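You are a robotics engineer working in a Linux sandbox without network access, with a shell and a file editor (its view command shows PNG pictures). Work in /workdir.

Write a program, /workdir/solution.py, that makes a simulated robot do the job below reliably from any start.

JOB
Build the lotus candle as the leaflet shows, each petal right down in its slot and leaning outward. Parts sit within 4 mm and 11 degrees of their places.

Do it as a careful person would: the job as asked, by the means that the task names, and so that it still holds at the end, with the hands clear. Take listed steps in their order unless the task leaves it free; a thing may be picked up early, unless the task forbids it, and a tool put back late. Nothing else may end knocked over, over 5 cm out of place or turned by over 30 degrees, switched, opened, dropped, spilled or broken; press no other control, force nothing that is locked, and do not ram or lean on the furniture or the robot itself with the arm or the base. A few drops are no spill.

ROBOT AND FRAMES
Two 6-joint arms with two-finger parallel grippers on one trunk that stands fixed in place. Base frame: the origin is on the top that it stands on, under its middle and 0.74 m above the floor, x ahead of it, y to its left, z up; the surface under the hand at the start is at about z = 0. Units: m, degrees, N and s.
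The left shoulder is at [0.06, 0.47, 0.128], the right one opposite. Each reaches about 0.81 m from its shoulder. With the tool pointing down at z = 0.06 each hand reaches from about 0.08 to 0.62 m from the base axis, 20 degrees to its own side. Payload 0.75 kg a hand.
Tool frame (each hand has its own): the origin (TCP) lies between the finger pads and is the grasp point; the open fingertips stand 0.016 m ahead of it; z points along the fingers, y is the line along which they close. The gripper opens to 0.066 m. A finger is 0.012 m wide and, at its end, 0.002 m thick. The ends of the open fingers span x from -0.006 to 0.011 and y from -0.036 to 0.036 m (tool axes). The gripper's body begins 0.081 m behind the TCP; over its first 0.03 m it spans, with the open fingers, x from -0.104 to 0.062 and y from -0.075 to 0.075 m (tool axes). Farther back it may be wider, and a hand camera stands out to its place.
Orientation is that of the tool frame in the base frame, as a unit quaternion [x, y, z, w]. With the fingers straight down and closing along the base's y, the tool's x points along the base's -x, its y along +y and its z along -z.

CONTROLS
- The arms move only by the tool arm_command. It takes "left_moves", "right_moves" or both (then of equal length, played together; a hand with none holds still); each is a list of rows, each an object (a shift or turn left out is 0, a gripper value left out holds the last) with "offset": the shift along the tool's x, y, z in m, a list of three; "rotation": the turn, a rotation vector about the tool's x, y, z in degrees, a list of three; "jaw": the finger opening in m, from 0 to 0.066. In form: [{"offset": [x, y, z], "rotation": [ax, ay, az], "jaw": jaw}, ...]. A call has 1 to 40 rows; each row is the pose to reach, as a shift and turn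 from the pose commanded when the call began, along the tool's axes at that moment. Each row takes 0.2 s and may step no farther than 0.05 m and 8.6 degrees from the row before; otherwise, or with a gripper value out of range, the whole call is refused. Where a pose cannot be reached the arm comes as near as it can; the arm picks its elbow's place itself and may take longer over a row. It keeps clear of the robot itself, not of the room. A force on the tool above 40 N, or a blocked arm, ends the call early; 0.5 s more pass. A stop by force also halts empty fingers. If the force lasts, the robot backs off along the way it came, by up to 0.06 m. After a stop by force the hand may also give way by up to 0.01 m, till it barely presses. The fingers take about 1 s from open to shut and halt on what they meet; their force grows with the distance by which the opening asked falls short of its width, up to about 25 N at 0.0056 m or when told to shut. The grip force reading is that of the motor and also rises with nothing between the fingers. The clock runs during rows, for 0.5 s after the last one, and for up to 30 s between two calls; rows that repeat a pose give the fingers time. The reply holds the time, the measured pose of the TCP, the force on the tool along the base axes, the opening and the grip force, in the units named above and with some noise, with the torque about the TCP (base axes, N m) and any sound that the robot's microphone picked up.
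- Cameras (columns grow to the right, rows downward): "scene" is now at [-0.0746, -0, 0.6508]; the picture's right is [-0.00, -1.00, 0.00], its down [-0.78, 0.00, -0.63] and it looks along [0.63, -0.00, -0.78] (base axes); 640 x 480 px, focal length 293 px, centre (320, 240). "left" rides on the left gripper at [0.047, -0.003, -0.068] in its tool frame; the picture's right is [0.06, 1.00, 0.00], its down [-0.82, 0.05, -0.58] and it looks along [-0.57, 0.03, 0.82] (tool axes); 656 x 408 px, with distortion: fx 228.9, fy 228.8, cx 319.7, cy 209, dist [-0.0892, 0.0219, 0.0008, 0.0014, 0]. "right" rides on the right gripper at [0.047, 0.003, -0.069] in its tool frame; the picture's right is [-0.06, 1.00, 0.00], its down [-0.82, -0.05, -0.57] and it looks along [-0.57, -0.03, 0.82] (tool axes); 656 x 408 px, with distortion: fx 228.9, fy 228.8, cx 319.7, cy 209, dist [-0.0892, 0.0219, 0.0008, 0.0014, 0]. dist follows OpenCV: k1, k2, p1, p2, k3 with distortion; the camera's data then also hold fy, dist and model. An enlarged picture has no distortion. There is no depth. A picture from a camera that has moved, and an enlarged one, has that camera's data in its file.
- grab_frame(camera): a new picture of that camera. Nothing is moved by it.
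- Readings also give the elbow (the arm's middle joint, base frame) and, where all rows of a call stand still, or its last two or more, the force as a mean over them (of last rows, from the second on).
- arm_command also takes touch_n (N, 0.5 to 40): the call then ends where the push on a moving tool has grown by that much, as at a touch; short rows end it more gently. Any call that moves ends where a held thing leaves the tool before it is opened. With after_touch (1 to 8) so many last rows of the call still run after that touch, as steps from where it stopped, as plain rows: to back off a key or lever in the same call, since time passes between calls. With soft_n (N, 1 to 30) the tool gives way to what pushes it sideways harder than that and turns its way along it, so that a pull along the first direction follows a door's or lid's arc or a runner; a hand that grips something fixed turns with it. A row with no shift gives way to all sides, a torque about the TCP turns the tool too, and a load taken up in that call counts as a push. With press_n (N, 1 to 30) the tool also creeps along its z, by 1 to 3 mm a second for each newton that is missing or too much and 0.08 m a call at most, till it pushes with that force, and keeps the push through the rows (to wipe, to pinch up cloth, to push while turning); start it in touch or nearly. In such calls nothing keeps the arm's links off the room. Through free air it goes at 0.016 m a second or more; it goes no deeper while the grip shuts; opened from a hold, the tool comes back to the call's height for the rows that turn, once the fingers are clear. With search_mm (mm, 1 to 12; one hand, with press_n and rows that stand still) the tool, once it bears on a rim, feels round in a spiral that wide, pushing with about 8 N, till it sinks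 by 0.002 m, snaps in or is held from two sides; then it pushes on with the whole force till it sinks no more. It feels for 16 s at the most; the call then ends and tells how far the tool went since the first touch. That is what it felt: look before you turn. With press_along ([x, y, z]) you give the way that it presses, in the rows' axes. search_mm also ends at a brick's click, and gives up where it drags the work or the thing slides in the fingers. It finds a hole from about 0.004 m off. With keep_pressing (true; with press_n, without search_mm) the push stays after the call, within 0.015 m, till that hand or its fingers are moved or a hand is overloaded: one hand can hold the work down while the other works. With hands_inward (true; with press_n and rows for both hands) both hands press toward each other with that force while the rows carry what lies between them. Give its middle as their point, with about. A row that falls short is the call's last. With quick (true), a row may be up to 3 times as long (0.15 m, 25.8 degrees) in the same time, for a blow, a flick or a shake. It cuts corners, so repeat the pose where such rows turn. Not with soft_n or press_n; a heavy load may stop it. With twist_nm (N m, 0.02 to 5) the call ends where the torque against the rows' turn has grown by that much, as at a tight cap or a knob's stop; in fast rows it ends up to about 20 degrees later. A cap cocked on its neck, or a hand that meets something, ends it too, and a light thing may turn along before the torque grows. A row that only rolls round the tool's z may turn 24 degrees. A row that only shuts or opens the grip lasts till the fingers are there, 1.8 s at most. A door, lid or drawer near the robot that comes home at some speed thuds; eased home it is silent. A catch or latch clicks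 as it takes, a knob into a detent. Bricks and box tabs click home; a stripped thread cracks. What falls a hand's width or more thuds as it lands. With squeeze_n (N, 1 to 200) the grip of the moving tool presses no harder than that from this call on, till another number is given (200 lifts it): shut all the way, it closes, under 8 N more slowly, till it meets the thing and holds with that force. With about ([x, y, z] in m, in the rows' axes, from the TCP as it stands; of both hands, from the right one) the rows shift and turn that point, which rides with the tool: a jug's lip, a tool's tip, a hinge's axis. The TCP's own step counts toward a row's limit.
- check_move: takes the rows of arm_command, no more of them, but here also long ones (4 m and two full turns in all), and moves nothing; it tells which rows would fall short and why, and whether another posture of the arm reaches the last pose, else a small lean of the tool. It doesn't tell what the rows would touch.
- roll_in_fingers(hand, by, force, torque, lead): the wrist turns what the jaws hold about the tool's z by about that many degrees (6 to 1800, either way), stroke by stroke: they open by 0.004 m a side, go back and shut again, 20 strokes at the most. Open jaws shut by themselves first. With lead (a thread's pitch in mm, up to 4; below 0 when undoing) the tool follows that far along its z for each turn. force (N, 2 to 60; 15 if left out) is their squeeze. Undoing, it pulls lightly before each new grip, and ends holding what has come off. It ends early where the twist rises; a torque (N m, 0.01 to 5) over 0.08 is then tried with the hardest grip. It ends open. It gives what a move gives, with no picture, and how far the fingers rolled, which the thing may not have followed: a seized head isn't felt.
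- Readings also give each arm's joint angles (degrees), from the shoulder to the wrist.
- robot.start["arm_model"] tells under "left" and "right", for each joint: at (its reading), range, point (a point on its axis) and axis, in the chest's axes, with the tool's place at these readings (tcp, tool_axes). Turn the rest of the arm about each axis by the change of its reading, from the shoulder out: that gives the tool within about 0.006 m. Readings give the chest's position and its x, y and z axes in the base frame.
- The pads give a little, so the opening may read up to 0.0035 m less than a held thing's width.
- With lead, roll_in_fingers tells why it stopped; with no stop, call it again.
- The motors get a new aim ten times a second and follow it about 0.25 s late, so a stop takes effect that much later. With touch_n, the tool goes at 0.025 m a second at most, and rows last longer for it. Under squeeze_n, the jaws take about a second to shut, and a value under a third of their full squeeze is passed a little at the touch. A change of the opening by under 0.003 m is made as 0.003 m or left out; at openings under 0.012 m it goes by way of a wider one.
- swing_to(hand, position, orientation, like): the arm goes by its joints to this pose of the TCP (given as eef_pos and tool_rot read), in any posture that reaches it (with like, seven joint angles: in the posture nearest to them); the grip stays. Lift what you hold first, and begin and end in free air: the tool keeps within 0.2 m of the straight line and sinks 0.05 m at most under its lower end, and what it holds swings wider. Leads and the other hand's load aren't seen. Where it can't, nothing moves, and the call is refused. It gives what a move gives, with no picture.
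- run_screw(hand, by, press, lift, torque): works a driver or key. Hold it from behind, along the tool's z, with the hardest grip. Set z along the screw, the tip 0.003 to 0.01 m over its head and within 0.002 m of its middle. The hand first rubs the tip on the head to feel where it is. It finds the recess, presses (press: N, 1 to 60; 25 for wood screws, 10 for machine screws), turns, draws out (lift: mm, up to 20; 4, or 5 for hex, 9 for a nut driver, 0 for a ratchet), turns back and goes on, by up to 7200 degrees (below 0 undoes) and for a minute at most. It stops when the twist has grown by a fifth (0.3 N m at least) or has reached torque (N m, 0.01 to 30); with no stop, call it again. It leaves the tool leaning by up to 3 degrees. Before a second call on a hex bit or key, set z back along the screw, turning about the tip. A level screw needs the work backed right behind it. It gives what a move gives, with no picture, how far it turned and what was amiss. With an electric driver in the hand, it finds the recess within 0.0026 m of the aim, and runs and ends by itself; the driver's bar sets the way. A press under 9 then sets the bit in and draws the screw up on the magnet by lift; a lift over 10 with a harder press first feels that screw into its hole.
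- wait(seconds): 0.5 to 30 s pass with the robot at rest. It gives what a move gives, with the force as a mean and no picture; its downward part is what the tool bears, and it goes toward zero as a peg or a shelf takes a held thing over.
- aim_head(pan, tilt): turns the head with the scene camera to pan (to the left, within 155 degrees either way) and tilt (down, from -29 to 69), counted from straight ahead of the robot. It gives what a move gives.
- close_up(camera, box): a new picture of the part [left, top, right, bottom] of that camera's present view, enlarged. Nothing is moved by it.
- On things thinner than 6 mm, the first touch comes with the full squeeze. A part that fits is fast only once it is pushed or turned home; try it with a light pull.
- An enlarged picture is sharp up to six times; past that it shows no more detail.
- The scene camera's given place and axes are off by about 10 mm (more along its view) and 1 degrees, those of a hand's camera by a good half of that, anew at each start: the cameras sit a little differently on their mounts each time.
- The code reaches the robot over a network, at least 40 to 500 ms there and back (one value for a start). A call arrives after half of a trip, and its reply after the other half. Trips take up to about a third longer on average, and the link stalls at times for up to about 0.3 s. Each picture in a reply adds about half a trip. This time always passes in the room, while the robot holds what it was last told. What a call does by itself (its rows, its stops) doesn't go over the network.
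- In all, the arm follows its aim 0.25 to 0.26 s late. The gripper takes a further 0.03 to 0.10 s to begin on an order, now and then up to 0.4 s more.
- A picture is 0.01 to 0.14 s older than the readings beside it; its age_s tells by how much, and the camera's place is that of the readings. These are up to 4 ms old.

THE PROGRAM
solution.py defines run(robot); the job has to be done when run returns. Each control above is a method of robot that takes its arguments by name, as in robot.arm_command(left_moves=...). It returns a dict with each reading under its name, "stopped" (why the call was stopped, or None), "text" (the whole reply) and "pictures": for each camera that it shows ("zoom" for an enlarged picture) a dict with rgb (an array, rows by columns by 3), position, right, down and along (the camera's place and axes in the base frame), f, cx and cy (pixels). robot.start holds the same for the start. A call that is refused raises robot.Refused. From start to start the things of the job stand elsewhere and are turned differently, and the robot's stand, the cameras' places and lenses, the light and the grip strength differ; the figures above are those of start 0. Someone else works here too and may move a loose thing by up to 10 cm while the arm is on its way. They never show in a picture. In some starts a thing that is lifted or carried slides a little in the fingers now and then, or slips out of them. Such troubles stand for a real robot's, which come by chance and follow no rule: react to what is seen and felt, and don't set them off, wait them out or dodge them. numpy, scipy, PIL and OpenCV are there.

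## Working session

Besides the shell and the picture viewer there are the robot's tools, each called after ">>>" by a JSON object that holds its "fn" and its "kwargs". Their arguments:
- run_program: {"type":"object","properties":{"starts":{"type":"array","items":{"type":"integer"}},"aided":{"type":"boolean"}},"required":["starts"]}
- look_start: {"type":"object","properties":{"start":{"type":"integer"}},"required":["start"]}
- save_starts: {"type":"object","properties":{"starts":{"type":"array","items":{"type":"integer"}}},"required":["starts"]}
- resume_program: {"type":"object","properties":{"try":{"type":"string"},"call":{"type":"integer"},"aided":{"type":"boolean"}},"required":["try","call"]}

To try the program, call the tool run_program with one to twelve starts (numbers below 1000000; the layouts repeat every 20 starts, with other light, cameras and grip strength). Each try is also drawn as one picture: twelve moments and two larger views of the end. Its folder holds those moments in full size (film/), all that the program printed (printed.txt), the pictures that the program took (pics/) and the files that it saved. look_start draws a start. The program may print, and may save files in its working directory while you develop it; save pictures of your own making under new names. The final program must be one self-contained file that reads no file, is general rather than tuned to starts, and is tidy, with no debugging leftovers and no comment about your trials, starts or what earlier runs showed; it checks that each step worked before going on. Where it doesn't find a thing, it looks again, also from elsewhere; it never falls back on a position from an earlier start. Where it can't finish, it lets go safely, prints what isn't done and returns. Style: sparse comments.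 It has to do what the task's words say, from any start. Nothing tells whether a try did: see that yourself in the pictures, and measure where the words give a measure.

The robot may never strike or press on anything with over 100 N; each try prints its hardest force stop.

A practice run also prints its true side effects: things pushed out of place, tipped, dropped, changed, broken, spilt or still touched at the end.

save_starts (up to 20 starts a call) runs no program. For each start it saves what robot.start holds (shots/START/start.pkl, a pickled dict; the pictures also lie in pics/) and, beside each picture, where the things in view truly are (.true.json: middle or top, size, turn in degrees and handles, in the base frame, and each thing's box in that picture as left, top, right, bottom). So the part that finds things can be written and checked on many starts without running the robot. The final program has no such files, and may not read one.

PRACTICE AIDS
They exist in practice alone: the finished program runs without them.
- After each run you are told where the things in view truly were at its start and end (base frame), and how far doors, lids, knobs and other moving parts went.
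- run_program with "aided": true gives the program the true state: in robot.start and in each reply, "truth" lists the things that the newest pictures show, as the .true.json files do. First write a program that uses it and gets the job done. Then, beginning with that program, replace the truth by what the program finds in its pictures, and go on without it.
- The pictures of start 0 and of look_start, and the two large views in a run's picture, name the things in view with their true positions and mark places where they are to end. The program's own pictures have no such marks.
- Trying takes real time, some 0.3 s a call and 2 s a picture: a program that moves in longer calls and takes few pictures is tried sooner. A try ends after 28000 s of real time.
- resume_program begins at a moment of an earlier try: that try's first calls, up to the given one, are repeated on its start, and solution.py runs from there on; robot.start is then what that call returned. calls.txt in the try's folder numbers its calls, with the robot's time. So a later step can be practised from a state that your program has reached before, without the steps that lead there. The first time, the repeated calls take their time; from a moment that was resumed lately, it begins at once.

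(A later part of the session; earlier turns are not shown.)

View /workdir/v/a.png

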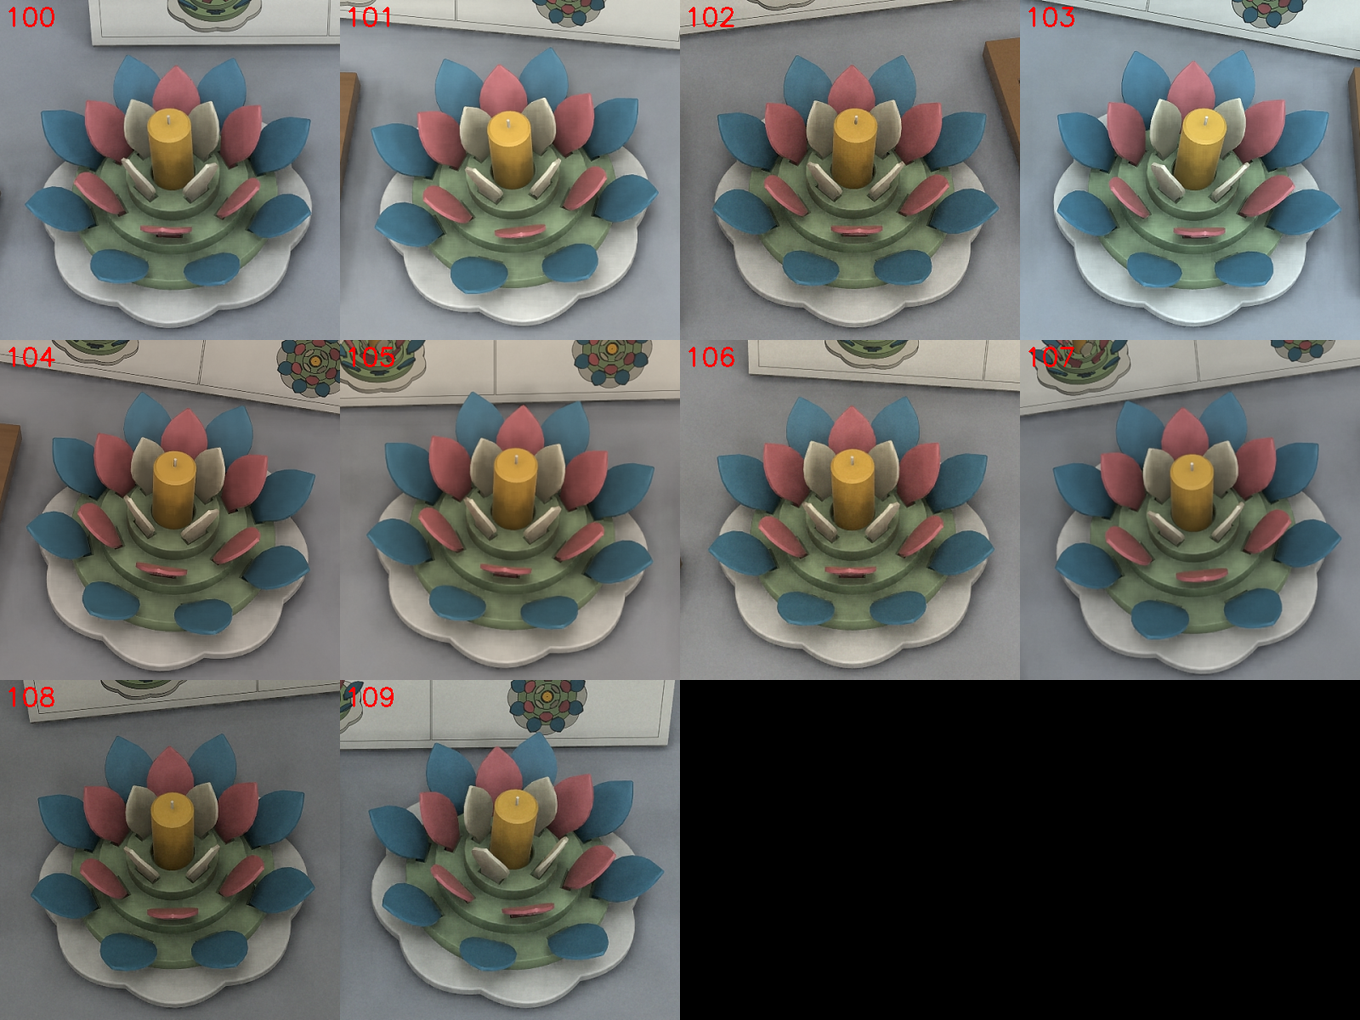

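View /workdir/runs/036_start102/film.png

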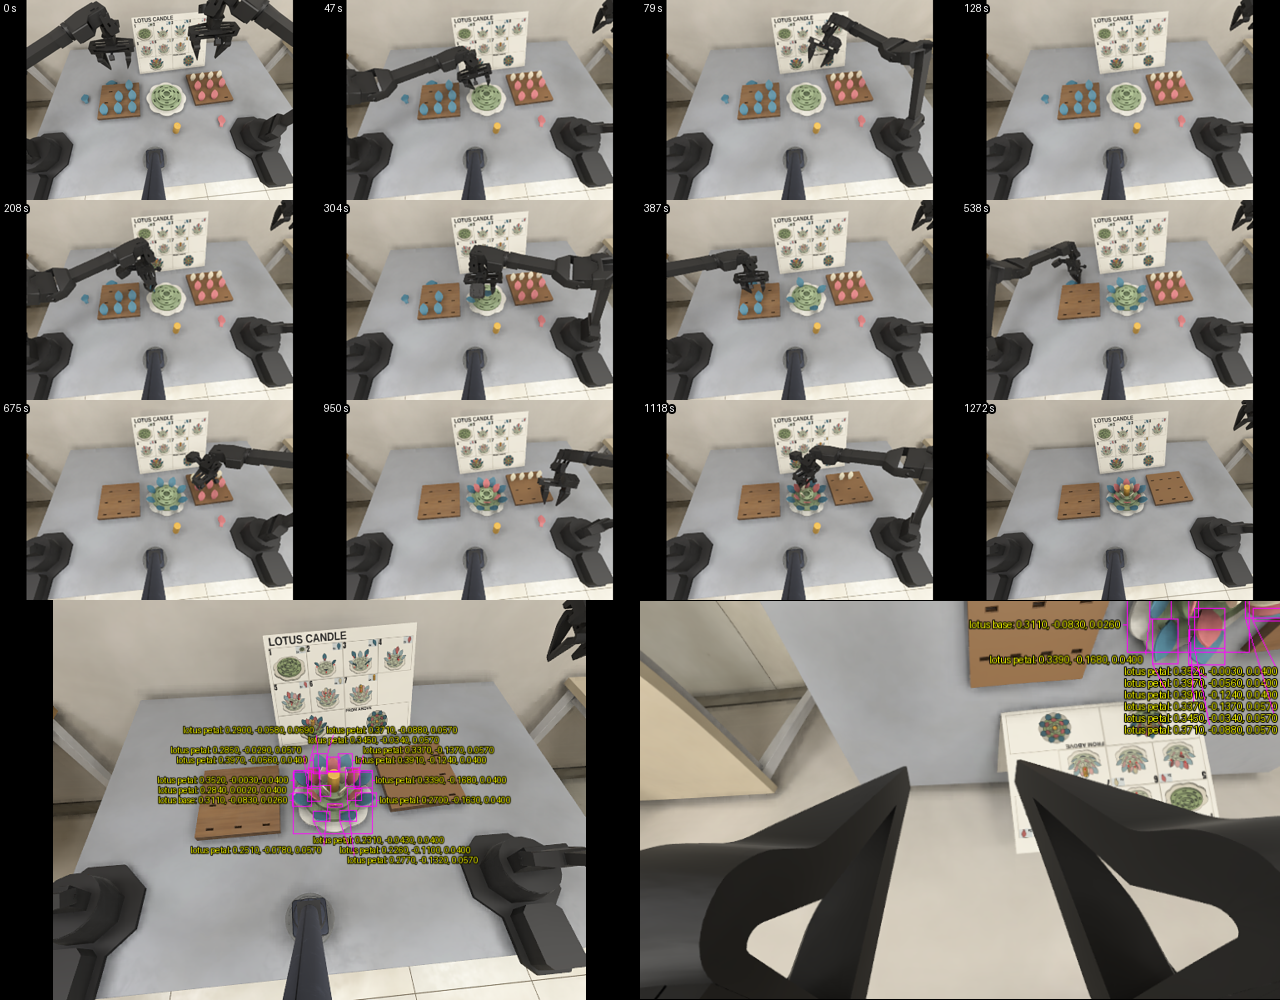

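>>> {"fn": "run_program", "kwargs": {"starts": [110,111,112,113,114,115,116,117,118,119]}}

```text
start 110: the program ran to its end; ended at 1204 s after 507 calls; force stops 0; side effects: none; picture: runs/037_start110/film.png
truly, at the start (base frame, m): lotus base middle [0.29, -0.094, 0.026], turned -90.0 degrees; lotus petal middle [0.276, 0.23, 0.035], turned -90.0 degrees; lotus petal middle [0.14, 0.057, 0.002], turned 129.0 degrees; lotus petal middle [0.276, 0.09, 0.035], turned -90.0 degrees; lotus petal middle [0.202, 0.304, 0.002], turned 180.0 degrees; lotus petal middle [0.346, 0.16, 0.035], turned -90.0 degrees; lotus petal middle [0.346, 0.09, 0.035], turned -90.0 degrees; lotus petal middle [0.439, 0.175, 0.019], turned 118.0 degrees; lotus petal middle [0.416, 0.107, 0.035], turned -90.0 degrees; lotus petal middle [0.189, -0.288, 0.002], turned -82.0 degrees; lotus petal middle [0.281, -0.369, 0.039], turned -93.0 degrees; lotus petal middle [0.227, -0.441, 0.015], turned -114.0 degrees; lotus petal middle [0.355, -0.303, 0.039], turned -93.0 degrees; lotus petal middle [0.351, -0.373, 0.039], turned -93.0 degrees; lotus petal middle [0.348, -0.443, 0.039], turned -93.0 degrees; lotus petal middle [0.418, -0.297, 0.038], turned -93.0 degrees
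truly, at the end (base frame, m): lotus base middle [0.29, -0.094, 0.026], turned -90.0 degrees; lotus petal middle [0.325, -0.012, 0.04], turned -23.0 degrees; lotus petal middle [0.372, -0.129, 0.04], turned -113.0 degrees; lotus petal middle [0.373, -0.061, 0.04], turned -68.0 degrees; lotus petal middle [0.323, -0.177, 0.04], turned -158.0 degrees; lotus petal middle [0.256, -0.012, 0.04], turned 22.0 degrees; lotus petal middle [0.207, -0.128, 0.04], turned 112.0 degrees; lotus petal middle [0.255, -0.177, 0.04], turned 157.0 degrees; lotus petal middle [0.207, -0.06, 0.04], turned 67.0 degrees; lotus petal middle [0.26, -0.042, 0.057], turned 30.0 degrees; lotus petal middle [0.32, -0.043, 0.057], turned -30.0 degrees; lotus petal middle [0.35, -0.095, 0.057], turned -90.0 degrees; lotus petal middle [0.23, -0.094, 0.057], turned 90.0 degrees; lotus petal middle [0.259, -0.146, 0.057], turned 150.0 degrees; lotus petal middle [0.319, -0.147, 0.057], turned -150.0 degrees; lotus petal middle [0.313, -0.071, 0.069], turned -45.0 degrees
The blue petal is seated (1 of 19).
The blue petal is seated (2 of 19).
The blue petal is seated (3 of 19).
The blue petal is seated (4 of 19).
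The blue petal is seated (5 of 19).
The blue petal is seated (6 of 19).
The blue petal is seated (7 of 19).
The blue petal is seated (8 of 19).
The pink petal is seated (9 of 19).
The pink petal is seated (10 of 19).
The pink petal is seated (11 of 19).
The pink petal is seated (12 of 19).
The pink petal is seated (13 of 19).
The pink petal is seated (14 of 19).
The white petal is seated (15 of 19).
The white petal is seated (16 of 19).
The white petal is seated (17 of 19).
The white petal is seated (18 of 19).
The candle is seated (19 of 19).
The lotus candle is built.

start 111: the program ran to its end; ended at 1152 s after 561 calls; force stops 0; side effects: none; picture: runs/037_start111/film.png
truly, at the start (base frame, m): lotus base middle [0.355, -0.092, 0.026], turned -92.0 degrees; lotus petal middle [0.24, 0.255, 0.002], turned 140.0 degrees; lotus petal middle [0.302, 0.145, 0.035], turned -89.0 degrees; lotus petal middle [0.304, 0.075, 0.035], turned -89.0 degrees; lotus petal middle [0.333, 0.319, 0.002], turned -107.0 degrees; lotus petal middle [0.372, 0.147, 0.035], turned -89.0 degrees; lotus petal middle [0.374, 0.077, 0.035], turned -89.0 degrees; lotus petal middle [0.461, 0.226, 0.019], turned 69.0 degrees; lotus petal middle [0.443, 0.096, 0.035], turned -89.0 degrees; lotus petal middle [0.294, -0.307, 0.039], turned -96.0 degrees; lotus petal middle [0.286, -0.376, 0.039], turned -96.0 degrees; lotus petal middle [0.278, -0.446, 0.039], turned -96.0 degrees; lotus petal middle [0.363, -0.314, 0.039], turned -96.0 degrees; lotus petal middle [0.356, -0.384, 0.039], turned -96.0 degrees; lotus petal middle [0.348, -0.454, 0.039], turned -96.0 degrees; lotus petal middle [0.427, -0.313, 0.038], turned -96.0 degrees
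truly, at the end (base frame, m): lotus base middle [0.355, -0.092, 0.026], turned -92.0 degrees; lotus petal middle [0.271, -0.123, 0.04], turned 110.0 degrees; lotus petal middle [0.393, -0.011, 0.04], turned -25.0 degrees; lotus petal middle [0.386, -0.176, 0.04], turned -160.0 degrees; lotus petal middle [0.439, -0.061, 0.04], turned -70.0 degrees; lotus petal middle [0.274, -0.055, 0.04], turned 65.0 degrees; lotus petal middle [0.318, -0.174, 0.04], turned 155.0 degrees; lotus petal middle [0.436, -0.13, 0.04], turned -115.0 degrees; lotus petal middle [0.325, -0.008, 0.04], turned 20.0 degrees; lotus petal middle [0.387, -0.042, 0.057], turned -32.0 degrees; lotus petal middle [0.383, -0.145, 0.057], turned -152.0 degrees; lotus petal middle [0.415, -0.094, 0.057], turned -92.0 degrees; lotus petal middle [0.295, -0.09, 0.057], turned 88.0 degrees; lotus petal middle [0.328, -0.039, 0.057], turned 28.0 degrees; lotus petal middle [0.323, -0.143, 0.057], turned 148.0 degrees; lotus petal middle [0.38, -0.07, 0.069], turned -47.0 degrees
The blue petal is seated (1 of 19).
The blue petal is seated (2 of 19).
The blue petal is seated (3 of 19).
The blue petal is seated (4 of 19).
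The blue petal is seated (5 of 19).
The blue petal is seated (6 of 19).
The blue petal is seated (7 of 19).
The blue petal is seated (8 of 19).
The pink petal is seated (9 of 19).
The pink petal is seated (10 of 19).
The pink petal is seated (11 of 19).
The pink petal is seated (12 of 19).
The pink petal is seated (13 of 19).
The pink petal is seated (14 of 19).
The white petal is seated (15 of 19).
The white petal is seated (16 of 19).
The white petal is seated (17 of 19).
The white petal is seated (18 of 19).
The candle is seated (19 of 19).
The lotus candle is built.

start 112: the program ran to its end; ended at 1036 s after 483 calls; force stops 0; side effects: none; picture: runs/037_start112/film.png
truly, at the start (base frame, m): lotus base middle [0.29, -0.061, 0.026], turned -95.0 degrees; lotus petal middle [0.212, 0.267, 0.035], turned -87.0 degrees; lotus petal middle [0.216, 0.197, 0.035], turned -87.0 degrees; lotus petal middle [0.22, 0.127, 0.035], turned -87.0 degrees; lotus petal middle [0.311, 0.387, 0.002], turned -70.0 degrees; lotus petal middle [0.286, 0.201, 0.035], turned -87.0 degrees; lotus petal middle [0.29, 0.131, 0.035], turned -87.0 degrees; lotus petal middle [0.387, 0.382, 0.002], turned -84.0 degrees; lotus petal middle [0.413, 0.109, 0.002], turned -179.0 degrees; lotus petal middle [0.06, -0.201, 0.002], turned 93.0 degrees; lotus petal middle [0.241, -0.311, 0.039], turned -87.0 degrees; lotus petal middle [0.245, -0.381, 0.039], turned -87.0 degrees; lotus petal middle [0.307, -0.237, 0.039], turned -87.0 degrees; lotus petal middle [0.311, -0.307, 0.039], turned -87.0 degrees; lotus petal middle [0.315, -0.377, 0.039], turned -87.0 degrees; lotus petal middle [0.369, -0.225, 0.038], turned -87.0 degrees
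truly, at the end (base frame, m): lotus base middle [0.29, -0.061, 0.026], turned -95.0 degrees; lotus petal middle [0.204, -0.088, 0.04], turned 107.0 degrees; lotus petal middle [0.263, 0.024, 0.04], turned 17.0 degrees; lotus petal middle [0.332, 0.018, 0.04], turned -28.0 degrees; lotus petal middle [0.316, -0.147, 0.04], turned -163.0 degrees; lotus petal middle [0.375, -0.035, 0.04], turned -73.0 degrees; lotus petal middle [0.21, -0.02, 0.04], turned 62.0 degrees; lotus petal middle [0.248, -0.141, 0.04], turned 152.0 degrees; lotus petal middle [0.369, -0.103, 0.04], turned -118.0 degrees; lotus petal middle [0.315, -0.116, 0.057], turned -155.0 degrees; lotus petal middle [0.325, -0.013, 0.057], turned -35.0 degrees; lotus petal middle [0.349, -0.067, 0.057], turned -95.0 degrees; lotus petal middle [0.265, -0.007, 0.057], turned 25.0 degrees; lotus petal middle [0.23, -0.056, 0.057], turned 85.0 degrees; lotus petal middle [0.255, -0.111, 0.057], turned 145.0 degrees; lotus petal middle [0.269, -0.036, 0.069], turned 40.0 degrees
The blue petal is seated (1 of 19).
The blue petal is seated (2 of 19).
The blue petal is seated (3 of 19).
The blue petal is seated (4 of 19).
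The blue petal is seated (5 of 19).
The blue petal is seated (6 of 19).
The blue petal is seated (7 of 19).
The blue petal is seated (8 of 19).
The pink petal is seated (9 of 19).
The pink petal is seated (10 of 19).
The pink petal is seated (11 of 19).
The pink petal is seated (12 of 19).
The pink petal is seated (13 of 19).
The pink petal is seated (14 of 19).
The white petal is seated (15 of 19).
The white petal is seated (16 of 19).
The white petal is seated (17 of 19).
The white petal is seated (18 of 19).
The candle is seated (19 of 19).
The lotus candle is built.

start 113: the program ran to its end; ended at 979 s after 479 calls; force stops 0; side effects: none; picture: runs/037_start113/film.png
truly, at the start (base frame, m): lotus base middle [0.338, -0.015, 0.026], turned -84.0 degrees; lotus petal middle [0.244, 0.315, 0.035], turned -96.0 degrees; lotus petal middle [0.237, 0.245, 0.035], turned -96.0 degrees; lotus petal middle [0.145, 0.191, 0.002], turned 78.0 degrees; lotus petal middle [0.278, 0.418, 0.002], turned 154.0 degrees; lotus petal middle [0.306, 0.238, 0.035], turned -96.0 degrees; lotus petal middle [0.299, 0.168, 0.035], turned -96.0 degrees; lotus petal middle [0.437, 0.237, 0.002], turned -150.0 degrees; lotus petal middle [0.37, 0.178, 0.035], turned -96.0 degrees; lotus petal middle [0.224, -0.196, 0.039], turned -100.0 degrees; lotus petal middle [0.212, -0.265, 0.039], turned -100.0 degrees; lotus petal middle [0.2, -0.334, 0.039], turned -100.0 degrees; lotus petal middle [0.293, -0.209, 0.039], turned -100.0 degrees; lotus petal middle [0.281, -0.277, 0.039], turned -100.0 degrees; lotus petal middle [0.269, -0.346, 0.039], turned -100.0 degrees; lotus petal middle [0.357, -0.211, 0.038], turned -100.0 degrees
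truly, at the end (base frame, m): lotus base middle [0.338, -0.015, 0.026], turned -84.0 degrees; lotus petal middle [0.259, -0.058, 0.04], turned 118.0 degrees; lotus petal middle [0.295, 0.064, 0.04], turned 28.0 degrees; lotus petal middle [0.381, -0.094, 0.04], turned -152.0 degrees; lotus petal middle [0.312, -0.101, 0.04], turned 163.0 degrees; lotus petal middle [0.363, 0.071, 0.04], turned -17.0 degrees; lotus petal middle [0.252, 0.01, 0.04], turned 73.0 degrees; lotus petal middle [0.423, -0.041, 0.04], turned -107.0 degrees; lotus petal middle [0.417, 0.027, 0.04], turned -62.0 degrees; lotus petal middle [0.278, -0.021, 0.057], turned 96.0 degrees; lotus petal middle [0.362, 0.04, 0.057], turned -24.0 degrees; lotus petal middle [0.313, -0.07, 0.057], turned 156.0 degrees; lotus petal middle [0.302, 0.034, 0.057], turned 36.0 degrees; lotus petal middle [0.373, -0.064, 0.057], turned -144.0 degrees; lotus petal middle [0.397, -0.009, 0.057], turned -84.0 degrees; lotus petal middle [0.358, 0.011, 0.069], turned -39.0 degrees
The blue petal is seated (1 of 19).
The blue petal is seated (2 of 19).
The blue petal is seated (3 of 19).
The blue petal is seated (4 of 19).
The blue petal is seated (5 of 19).
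The blue petal is seated (6 of 19).
The blue petal is seated (7 of 19).
The blue petal is seated (8 of 19).
The pink petal is seated (9 of 19).
The pink petal is seated (10 of 19).
The pink petal is seated (11 of 19).
The pink petal is seated (12 of 19).
The pink petal is seated (13 of 19).
The pink petal is seated (14 of 19).
The white petal is seated (15 of 19).
The white petal is seated (16 of 19).
The white petal is seated (17 of 19).
The white petal is seated (18 of 19).
The candle is seated (19 of 19).
The lotus candle is built.

start 114: the program ran to its end; ended at 1028 s after 539 calls; force stops 0; side effects: none; picture: runs/037_start114/film.png
truly, at the start (base frame, m): lotus base middle [0.356, 0.019, 0.026], turned -86.0 degrees; lotus petal middle [0.276, 0.33, 0.035], turned -90.0 degrees; lotus petal middle [0.276, 0.26, 0.035], turned -90.0 degrees; lotus petal middle [0.276, 0.19, 0.035], turned -90.0 degrees; lotus petal middle [0.373, 0.395, 0.002], turned -115.0 degrees; lotus petal middle [0.346, 0.26, 0.035], turned -90.0 degrees; lotus petal middle [0.346, 0.19, 0.035], turned -90.0 degrees; lotus petal middle [0.564, 0.315, 0.002], turned -56.0 degrees; lotus petal middle [0.416, 0.207, 0.035], turned -90.0 degrees; lotus petal middle [0.2, -0.189, 0.039], turned -93.0 degrees; lotus petal middle [0.196, -0.258, 0.039], turned -93.0 degrees; lotus petal middle [0.192, -0.328, 0.039], turned -93.0 degrees; lotus petal middle [0.27, -0.192, 0.039], turned -93.0 degrees; lotus petal middle [0.266, -0.262, 0.039], turned -93.0 degrees; lotus petal middle [0.262, -0.332, 0.039], turned -93.0 degrees; lotus petal middle [0.334, -0.187, 0.038], turned -93.0 degrees
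truly, at the end (base frame, m): lotus base middle [0.356, 0.019, 0.026], turned -86.0 degrees; lotus petal middle [0.397, -0.061, 0.04], turned -153.0 degrees; lotus petal middle [0.276, -0.021, 0.04], turned 117.0 degrees; lotus petal middle [0.384, 0.104, 0.04], turned -18.0 degrees; lotus petal middle [0.328, -0.066, 0.04], turned 162.0 degrees; lotus petal middle [0.316, 0.099, 0.04], turned 27.0 degrees; lotus petal middle [0.271, 0.048, 0.04], turned 72.0 degrees; lotus petal middle [0.441, -0.009, 0.04], turned -108.0 degrees; lotus petal middle [0.436, 0.06, 0.04], turned -63.0 degrees; lotus petal middle [0.296, 0.015, 0.057], turned 94.0 degrees; lotus petal middle [0.382, 0.074, 0.057], turned -26.0 degrees; lotus petal middle [0.39, -0.03, 0.057], turned -146.0 degrees; lotus petal middle [0.33, -0.035, 0.057], turned 154.0 degrees; lotus petal middle [0.323, 0.069, 0.057], turned 34.0 degrees; lotus petal middle [0.416, 0.024, 0.057], turned -86.0 degrees; lotus petal middle [0.331, 0.041, 0.069], turned 49.0 degrees
The blue petal is seated (1 of 19).
The blue petal is seated (2 of 19).
The blue petal is seated (3 of 19).
The blue petal is seated (4 of 19).
The blue petal is seated (5 of 19).
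The blue petal is seated (6 of 19).
The blue petal is seated (7 of 19).
The blue petal is seated (8 of 19).
The pink petal is seated (9 of 19).
The pink petal is seated (10 of 19).
The pink petal is seated (11 of 19).
The pink petal is seated (12 of 19).
The pink petal is seated (13 of 19).
The pink petal is seated (14 of 19).
The white petal is seated (15 of 19).
The white petal is seated (16 of 19).
The white petal is seated (17 of 19).
The white petal is seated (18 of 19).
The candle is seated (19 of 19).
The lotus candle is built.

start 115: the program ran to its end; ended at 1164 s after 534 calls; force stops 0; side effects: none; picture: runs/037_start115/film.png
truly, at the start (base frame, m): lotus base middle [0.29, -0.05, 0.026], turned -98.0 degrees; lotus petal middle [0.179, 0.286, 0.017], turned -80.0 degrees; lotus petal middle [0.226, 0.21, 0.035], turned -90.0 degrees; lotus petal middle [0.226, 0.14, 0.035], turned -90.0 degrees; lotus petal middle [0.281, 0.383, 0.002], turned -20.0 degrees; lotus petal middle [0.296, 0.21, 0.035], turned -90.0 degrees; lotus petal middle [0.296, 0.14, 0.035], turned -90.0 degrees; lotus petal middle [0.477, 0.284, 0.002], turned -104.0 degrees; lotus petal middle [0.366, 0.157, 0.035], turned -90.0 degrees; lotus petal middle [0.177, -0.288, 0.002], turned -168.0 degrees; lotus petal middle [0.23, -0.348, 0.039], turned -91.0 degrees; lotus petal middle [0.071, -0.237, 0.002], turned 27.0 degrees; lotus petal middle [0.301, -0.279, 0.039], turned -91.0 degrees; lotus petal middle [0.3, -0.349, 0.039], turned -91.0 degrees; lotus petal middle [0.299, -0.419, 0.039], turned -91.0 degrees; lotus petal middle [0.364, -0.271, 0.038], turned -91.0 degrees
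truly, at the end (base frame, m): lotus base middle [0.29, -0.05, 0.026], turned -98.0 degrees; lotus petal middle [0.213, -0.004, 0.04], turned 59.0 degrees; lotus petal middle [0.367, -0.096, 0.04], turned -121.0 degrees; lotus petal middle [0.377, -0.028, 0.04], turned -76.0 degrees; lotus petal middle [0.312, -0.136, 0.04], turned -166.0 degrees; lotus petal middle [0.268, 0.037, 0.04], turned 14.0 degrees; lotus petal middle [0.336, 0.027, 0.04], turned -31.0 degrees; lotus petal middle [0.245, -0.127, 0.04], turned 149.0 degrees; lotus petal middle [0.203, -0.072, 0.04], turned 104.0 degrees; lotus petal middle [0.253, -0.097, 0.057], turned 142.0 degrees; lotus petal middle [0.23, -0.042, 0.057], turned 82.0 degrees; lotus petal middle [0.268, 0.006, 0.057], turned 22.0 degrees; lotus petal middle [0.327, -0.002, 0.057], turned -38.0 degrees; lotus petal middle [0.312, -0.105, 0.057], turned -158.0 degrees; lotus petal middle [0.349, -0.058, 0.057], turned -98.0 degrees; lotus petal middle [0.316, -0.03, 0.069], turned -53.0 degrees
The blue petal is seated (1 of 19).
The blue petal is seated (2 of 19).
The blue petal is seated (3 of 19).
Trouble: stopped in row 4 (left hand): the held thing left the tool; the commanded pose is now the measured one
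The blue petal is seated (4 of 19).
The blue petal is seated (5 of 19).
The blue petal is not as expected; looking again.
The blue petal is seated (6 of 19).
The blue petal is seated (7 of 19).
The blue petal is seated (8 of 19).
The pink petal is seated (9 of 19).
The pink petal is seated (10 of 19).
The pink petal is seated (11 of 19).
The pink petal is seated (12 of 19).
The pink petal is seated (13 of 19).
The pink petal is seated (14 of 19).
The white petal is seated (15 of 19).
The white petal is seated (16 of 19).
The white petal is seated (17 of 19).
The white petal is seated (18 of 19).
The candle is seated (19 of 19).
The lotus candle is built.

start 116: the program ran to its end; ended at 1118 s after 566 calls; force stops 0; side effects: none; picture: runs/037_start116/film.png
truly, at the start (base frame, m): lotus base middle [0.35, -0.088, 0.026], turned -99.0 degrees; lotus petal middle [0.221, 0.233, 0.035], turned -75.0 degrees; lotus petal middle [0.239, 0.166, 0.035], turned -75.0 degrees; lotus petal middle [0.258, 0.098, 0.035], turned -75.0 degrees; lotus petal middle [0.288, 0.252, 0.035], turned -75.0 degrees; lotus petal middle [0.307, 0.184, 0.035], turned -75.0 degrees; lotus petal middle [0.325, 0.117, 0.035], turned -75.0 degrees; lotus petal middle [0.569, 0.14, 0.002], turned -134.0 degrees; lotus petal middle [0.388, 0.153, 0.035], turned -75.0 degrees; lotus petal middle [0.243, -0.302, 0.039], turned -86.0 degrees; lotus petal middle [0.248, -0.372, 0.039], turned -86.0 degrees; lotus petal middle [0.195, -0.476, 0.002], turned 158.0 degrees; lotus petal middle [0.313, -0.297, 0.039], turned -86.0 degrees; lotus petal middle [0.318, -0.367, 0.039], turned -86.0 degrees; lotus petal middle [0.322, -0.437, 0.039], turned -86.0 degrees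; lotus petal middle [0.376, -0.284, 0.038], turned -86.0 degrees
truly, at the end (base frame, m): lotus base middle [0.35, -0.088, 0.026], turned -99.0 degrees; lotus petal middle [0.397, -0.012, 0.04], turned -32.0 degrees; lotus petal middle [0.303, -0.164, 0.04], turned 148.0 degrees; lotus petal middle [0.437, -0.067, 0.04], turned -77.0 degrees; lotus petal middle [0.263, -0.109, 0.04], turned 103.0 degrees; lotus petal middle [0.33, -0.001, 0.04], turned 13.0 degrees; lotus petal middle [0.37, -0.175, 0.04], turned -167.0 degrees; lotus petal middle [0.426, -0.135, 0.04], turned -122.0 degrees; lotus petal middle [0.274, -0.041, 0.04], turned 58.0 degrees; lotus petal middle [0.388, -0.042, 0.057], turned -39.0 degrees; lotus petal middle [0.291, -0.078, 0.057], turned 81.0 degrees; lotus petal middle [0.329, -0.032, 0.057], turned 21.0 degrees; lotus petal middle [0.371, -0.144, 0.057], turned -159.0 degrees; lotus petal middle [0.312, -0.135, 0.057], turned 141.0 degrees; lotus petal middle [0.409, -0.097, 0.057], turned -99.0 degrees; lotus petal middle [0.377, -0.069, 0.069], turned -54.0 degrees
The blue petal is seated (1 of 19).
The blue petal is seated (2 of 19).
The blue petal is seated (3 of 19).
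The blue petal is seated (4 of 19).
The blue petal is seated (5 of 19).
The blue petal is seated (6 of 19).
The blue petal is seated (7 of 19).
The blue petal is seated (8 of 19).
The pink petal is seated (9 of 19).
The pink petal is seated (10 of 19).
The pink petal is seated (11 of 19).
The pink petal is seated (12 of 19).
The pink petal is seated (13 of 19).
The pink petal is not as expected; looking again.
The pink petal is not as expected; looking again.
The pink petal is seated (14 of 19).
The white petal is seated (15 of 19).
The white petal is seated (16 of 19).
The white petal is seated (17 of 19).
The white petal is seated (18 of 19).
The candle is seated (19 of 19).
The lotus candle is built.

start 117: the program ran to its end; ended at 1112 s after 509 calls; force stops 0; side effects: none; picture: runs/037_start117/film.png
truly, at the start (base frame, m): lotus base middle [0.346, -0.11, 0.026], turned -91.0 degrees; lotus petal middle [0.203, 0.217, 0.019], turned -107.0 degrees; lotus petal middle [0.246, 0.15, 0.035], turned -86.0 degrees; lotus petal middle [0.251, 0.08, 0.035], turned -86.0 degrees; lotus petal middle [0.377, 0.345, 0.002], turned 113.0 degrees; lotus petal middle [0.316, 0.155, 0.035], turned -86.0 degrees; lotus petal middle [0.321, 0.085, 0.035], turned -86.0 degrees; lotus petal middle [0.411, 0.202, 0.019], turned 58.0 degrees; lotus petal middle [0.389, 0.107, 0.035], turned -86.0 degrees; lotus petal middle [0.292, -0.313, 0.039], turned -108.0 degrees; lotus petal middle [0.27, -0.38, 0.039], turned -108.0 degrees; lotus petal middle [0.249, -0.447, 0.039], turned -108.0 degrees; lotus petal middle [0.358, -0.335, 0.039], turned -108.0 degrees; lotus petal middle [0.337, -0.401, 0.039], turned -108.0 degrees; lotus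 petal middle [0.316, -0.468, 0.039], turned -108.0 degrees; lotus petal middle [0.421, -0.345, 0.038], turned -108.0 degrees
truly, at the end (base frame, m): lotus base middle [0.346, -0.11, 0.026], turned -91.0 degrees; lotus petal middle [0.31, -0.192, 0.04], turned 156.0 degrees; lotus petal middle [0.43, -0.077, 0.04], turned -69.0 degrees; lotus petal middle [0.263, -0.142, 0.04], turned 111.0 degrees; lotus petal middle [0.429, -0.145, 0.04], turned -114.0 degrees; lotus petal middle [0.383, -0.028, 0.04], turned -24.0 degrees; lotus petal middle [0.379, -0.193, 0.04], turned -159.0 degrees; lotus petal middle [0.264, -0.074, 0.04], turned 66.0 degrees; lotus petal middle [0.313, -0.026, 0.04], turned 21.0 degrees; lotus petal middle [0.378, -0.058, 0.057], turned -31.0 degrees; lotus petal middle [0.286, -0.108, 0.057], turned 89.0 degrees; lotus petal middle [0.315, -0.161, 0.057], turned 149.0 degrees; lotus petal middle [0.376, -0.162, 0.057], turned -151.0 degrees; lotus petal middle [0.318, -0.057, 0.057], turned 29.0 degrees; lotus petal middle [0.406, -0.111, 0.057], turned -91.0 degrees; lotus petal middle [0.369, -0.087, 0.069], turned -46.0 degrees
The blue petal is seated (1 of 19).
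The blue petal is seated (2 of 19).
The blue petal is seated (3 of 19).
The blue petal is seated (4 of 19).
The blue petal is seated (5 of 19).
The blue petal is seated (6 of 19).
The blue petal is seated (7 of 19).
The blue petal is seated (8 of 19).
The pink petal is seated (9 of 19).
The pink petal is seated (10 of 19).
The pink petal is seated (11 of 19).
The pink petal is seated (12 of 19).
The pink petal is seated (13 of 19).
The pink petal is seated (14 of 19).
The white petal is seated (15 of 19).
The white petal is seated (16 of 19).
The white petal is seated (17 of 19).
The white petal is seated (18 of 19).
The candle is seated (19 of 19).
The lotus candle is built.

start 118: the program ran to its end; ended at 1171 s after 584 calls; force stops 0; side effects: none; picture: runs/037_start118/film.png
truly, at the start (base frame, m): lotus base middle [0.34, -0.114, 0.026], turned -97.0 degrees; lotus petal middle [0.165, 0.225, 0.017], turned -76.0 degrees; lotus petal middle [0.242, 0.184, 0.035], turned -61.0 degrees; lotus petal middle [0.277, 0.123, 0.035], turned -61.0 degrees; lotus petal middle [0.266, 0.329, 0.016], turned 165.0 degrees; lotus petal middle [0.303, 0.218, 0.035], turned -61.0 degrees; lotus petal middle [0.338, 0.157, 0.035], turned -61.0 degrees; lotus petal middle [0.548, 0.183, 0.002], turned -173.0 degrees; lotus petal middle [0.39, 0.207, 0.035], turned -61.0 degrees; lotus petal middle [0.253, -0.336, 0.039], turned -92.0 degrees; lotus petal middle [0.25, -0.406, 0.039], turned -92.0 degrees; lotus petal middle [0.247, -0.476, 0.039], turned -92.0 degrees; lotus petal middle [0.323, -0.339, 0.039], turned -92.0 degrees; lotus petal middle [0.32, -0.409, 0.039], turned -92.0 degrees; lotus petal middle [0.277, -0.549, 0.002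], turned -177.0 degrees; lotus petal middle [0.386, -0.333, 0.038], turned -92.0 degrees
truly, at the end (base frame, m): lotus base middle [0.341, -0.114, 0.026], turned -97.0 degrees; lotus petal middle [0.296, -0.191, 0.04], turned 150.0 degrees; lotus petal middle [0.254, -0.138, 0.04], turned 105.0 degrees; lotus petal middle [0.364, -0.2, 0.04], turned -165.0 degrees; lotus petal middle [0.385, -0.036, 0.04], turned -30.0 degrees; lotus petal middle [0.317, -0.028, 0.04], turned 15.0 degrees; lotus petal middle [0.427, -0.09, 0.04], turned -75.0 degrees; lotus petal middle [0.419, -0.158, 0.04], turned -120.0 degrees; lotus petal middle [0.263, -0.07, 0.04], turned 60.0 degrees; lotus petal middle [0.377, -0.066, 0.057], turned -37.0 degrees; lotus petal middle [0.281, -0.107, 0.057], turned 83.0 degrees; lotus petal middle [0.317, -0.059, 0.057], turned 23.0 degrees; lotus petal middle [0.4, -0.122, 0.057], turned -97.0 degrees; lotus petal middle [0.304, -0.162, 0.057], turned 143.0 degrees; lotus petal middle [0.363, -0.169, 0.057], turned -157.0 degrees; lotus petal middle [0.32, -0.088, 0.069], turned 38.0 degrees
The blue petal is seated (1 of 19).
The blue petal is seated (2 of 19).
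The blue petal is seated (3 of 19).
The blue petal is seated (4 of 19).
The blue petal is seated (5 of 19).
The blue petal is not as expected; looking again.
The blue petal is seated (6 of 19).
The blue petal is seated (7 of 19).
The blue petal is seated (8 of 19).
The pink petal is seated (9 of 19).
The pink petal is seated (10 of 19).
The pink petal is seated (11 of 19).
The pink petal is seated (12 of 19).
The pink petal is seated (13 of 19).
The pink petal is seated (14 of 19).
The white petal is seated (15 of 19).
The white petal is seated (16 of 19).
The white petal is seated (17 of 19).
The white petal is seated (18 of 19).
The candle is seated (19 of 19).
The lotus candle is built.

start 119: the program ran to its end; ended at 1137 s after 552 calls; force stops 0; side effects: none; picture: runs/037_start119/film.png
truly, at the start (base frame, m): lotus base middle [0.293, -0.029, 0.026], turned -95.0 degrees; lotus petal middle [0.226, 0.28, 0.035], turned -90.0 degrees; lotus petal middle [0.226, 0.21, 0.035], turned -90.0 degrees; lotus petal middle [0.226, 0.14, 0.035], turned -90.0 degrees; lotus petal middle [0.194, 0.355, 0.002], turned 94.0 degrees; lotus petal middle [0.296, 0.21, 0.035], turned -90.0 degrees; lotus petal middle [0.296, 0.14, 0.035], turned -90.0 degrees; lotus petal middle [0.487, 0.271, 0.002], turned 159.0 degrees; lotus petal middle [0.366, 0.157, 0.035], turned -90.0 degrees; lotus petal middle [0.19, -0.256, 0.002], turned -177.0 degrees; lotus petal middle [0.238, -0.306, 0.039], turned -96.0 degrees; lotus petal middle [0.119, -0.357, 0.002], turned 114.0 degrees; lotus petal middle [0.315, -0.244, 0.039], turned -96.0 degrees; lotus petal middle [0.308, -0.314, 0.039], turned -96.0 degrees; lotus petal middle [0.3, -0.383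, 0.039], turned -96.0 degrees; lotus petal middle [0.379, -0.242, 0.038], turned -96.0 degrees
truly, at the end (base frame, m): lotus base middle [0.293, -0.029, 0.026], turned -95.0 degrees; lotus petal middle [0.319, -0.115, 0.04], turned -163.0 degrees; lotus petal middle [0.266, 0.056, 0.04], turned 17.0 degrees; lotus petal middle [0.378, -0.002, 0.04], turned -73.0 degrees; lotus petal middle [0.372, -0.071, 0.04], turned -118.0 degrees; lotus petal middle [0.335, 0.05, 0.04], turned -28.0 degrees; lotus petal middle [0.214, 0.012, 0.04], turned 62.0 degrees; lotus petal middle [0.252, -0.109, 0.04], turned 152.0 degrees; lotus petal middle [0.208, -0.056, 0.04], turned 107.0 degrees; lotus petal middle [0.353, -0.034, 0.057], turned -95.0 degrees; lotus petal middle [0.327, 0.02, 0.057], turned -35.0 degrees; lotus petal middle [0.258, -0.078, 0.057], turned 145.0 degrees; lotus petal middle [0.318, -0.084, 0.057], turned -155.0 degrees; lotus petal middle [0.268, 0.025, 0.057], turned 25.0 degrees; lotus petal middle [0.233, -0.024, 0.057], turned 85.0 degrees; lotus petal middle [0.318, -0.008, 0.069], turned -50.0 degrees
The blue petal is seated (1 of 19).
The blue petal is seated (2 of 19).
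The blue petal is seated (3 of 19).
The blue petal is seated (4 of 19).
The blue petal is seated (5 of 19).
The blue petal is seated (6 of 19).
The blue petal is seated (7 of 19).
The blue petal is seated (8 of 19).
The pink petal is seated (9 of 19).
The pink petal is seated (10 of 19).
The pink petal is seated (11 of 19).
The pink petal is seated (12 of 19).
The pink petal is seated (13 of 19).
The pink petal is seated (14 of 19).
The white petal is seated (15 of 19).
The white petal is seated (16 of 19).
The white petal is seated (17 of 19).
The white petal is seated (18 of 19).
The candle is seated (19 of 19).
The lotus candle is built.
```

```bash
cd /workdir && head -5 runs/036_start102/calls.txt | cut -c1-300; grep -il 'thud\|stopp\|left the' runs/036_*/calls.txt; awk '{print $0}' runs/036_start102/calls.txt | cut -c1-160 | sed -n '395,425p'
```

```text
1 2.0 s swing_to
2 4.0 s swing_to
3 4.4 s close_up
4 5.0 s close_up
5 5.7 s close_up
395 964.9 s close_up
396 977.8 s arm_command
397 980.7 s arm_command
398 981.1 s close_up
399 983.9 s arm_command
400 985.4 s arm_command
401 987.7 s arm_command
402 996.3 s arm_command
403 996.7 s close_up
404 999.6 s arm_command
405 1001.2 s arm_command
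406 1002.7 s arm_command
407 1004.2 s arm_command
408 1005.7 s arm_command
409 1007.8 s arm_command
410 1008.2 s close_up
411 1016.3 s arm_command
412 1016.7 s close_up
413 1017.4 s close_up
414 1020.8 s arm_command
415 1021.1 s close_up
416 1023.0 s arm_command
417 1025.7 s arm_command
418 1026.1 s close_up
419 1027.9 s arm_command
420 1030.2 s arm_command
421 1030.6 s close_up
422 1036.1 s arm_command
423 1037.2 s swing_to
424 1037.6 s close_up
425 1038.2 s close_up
```

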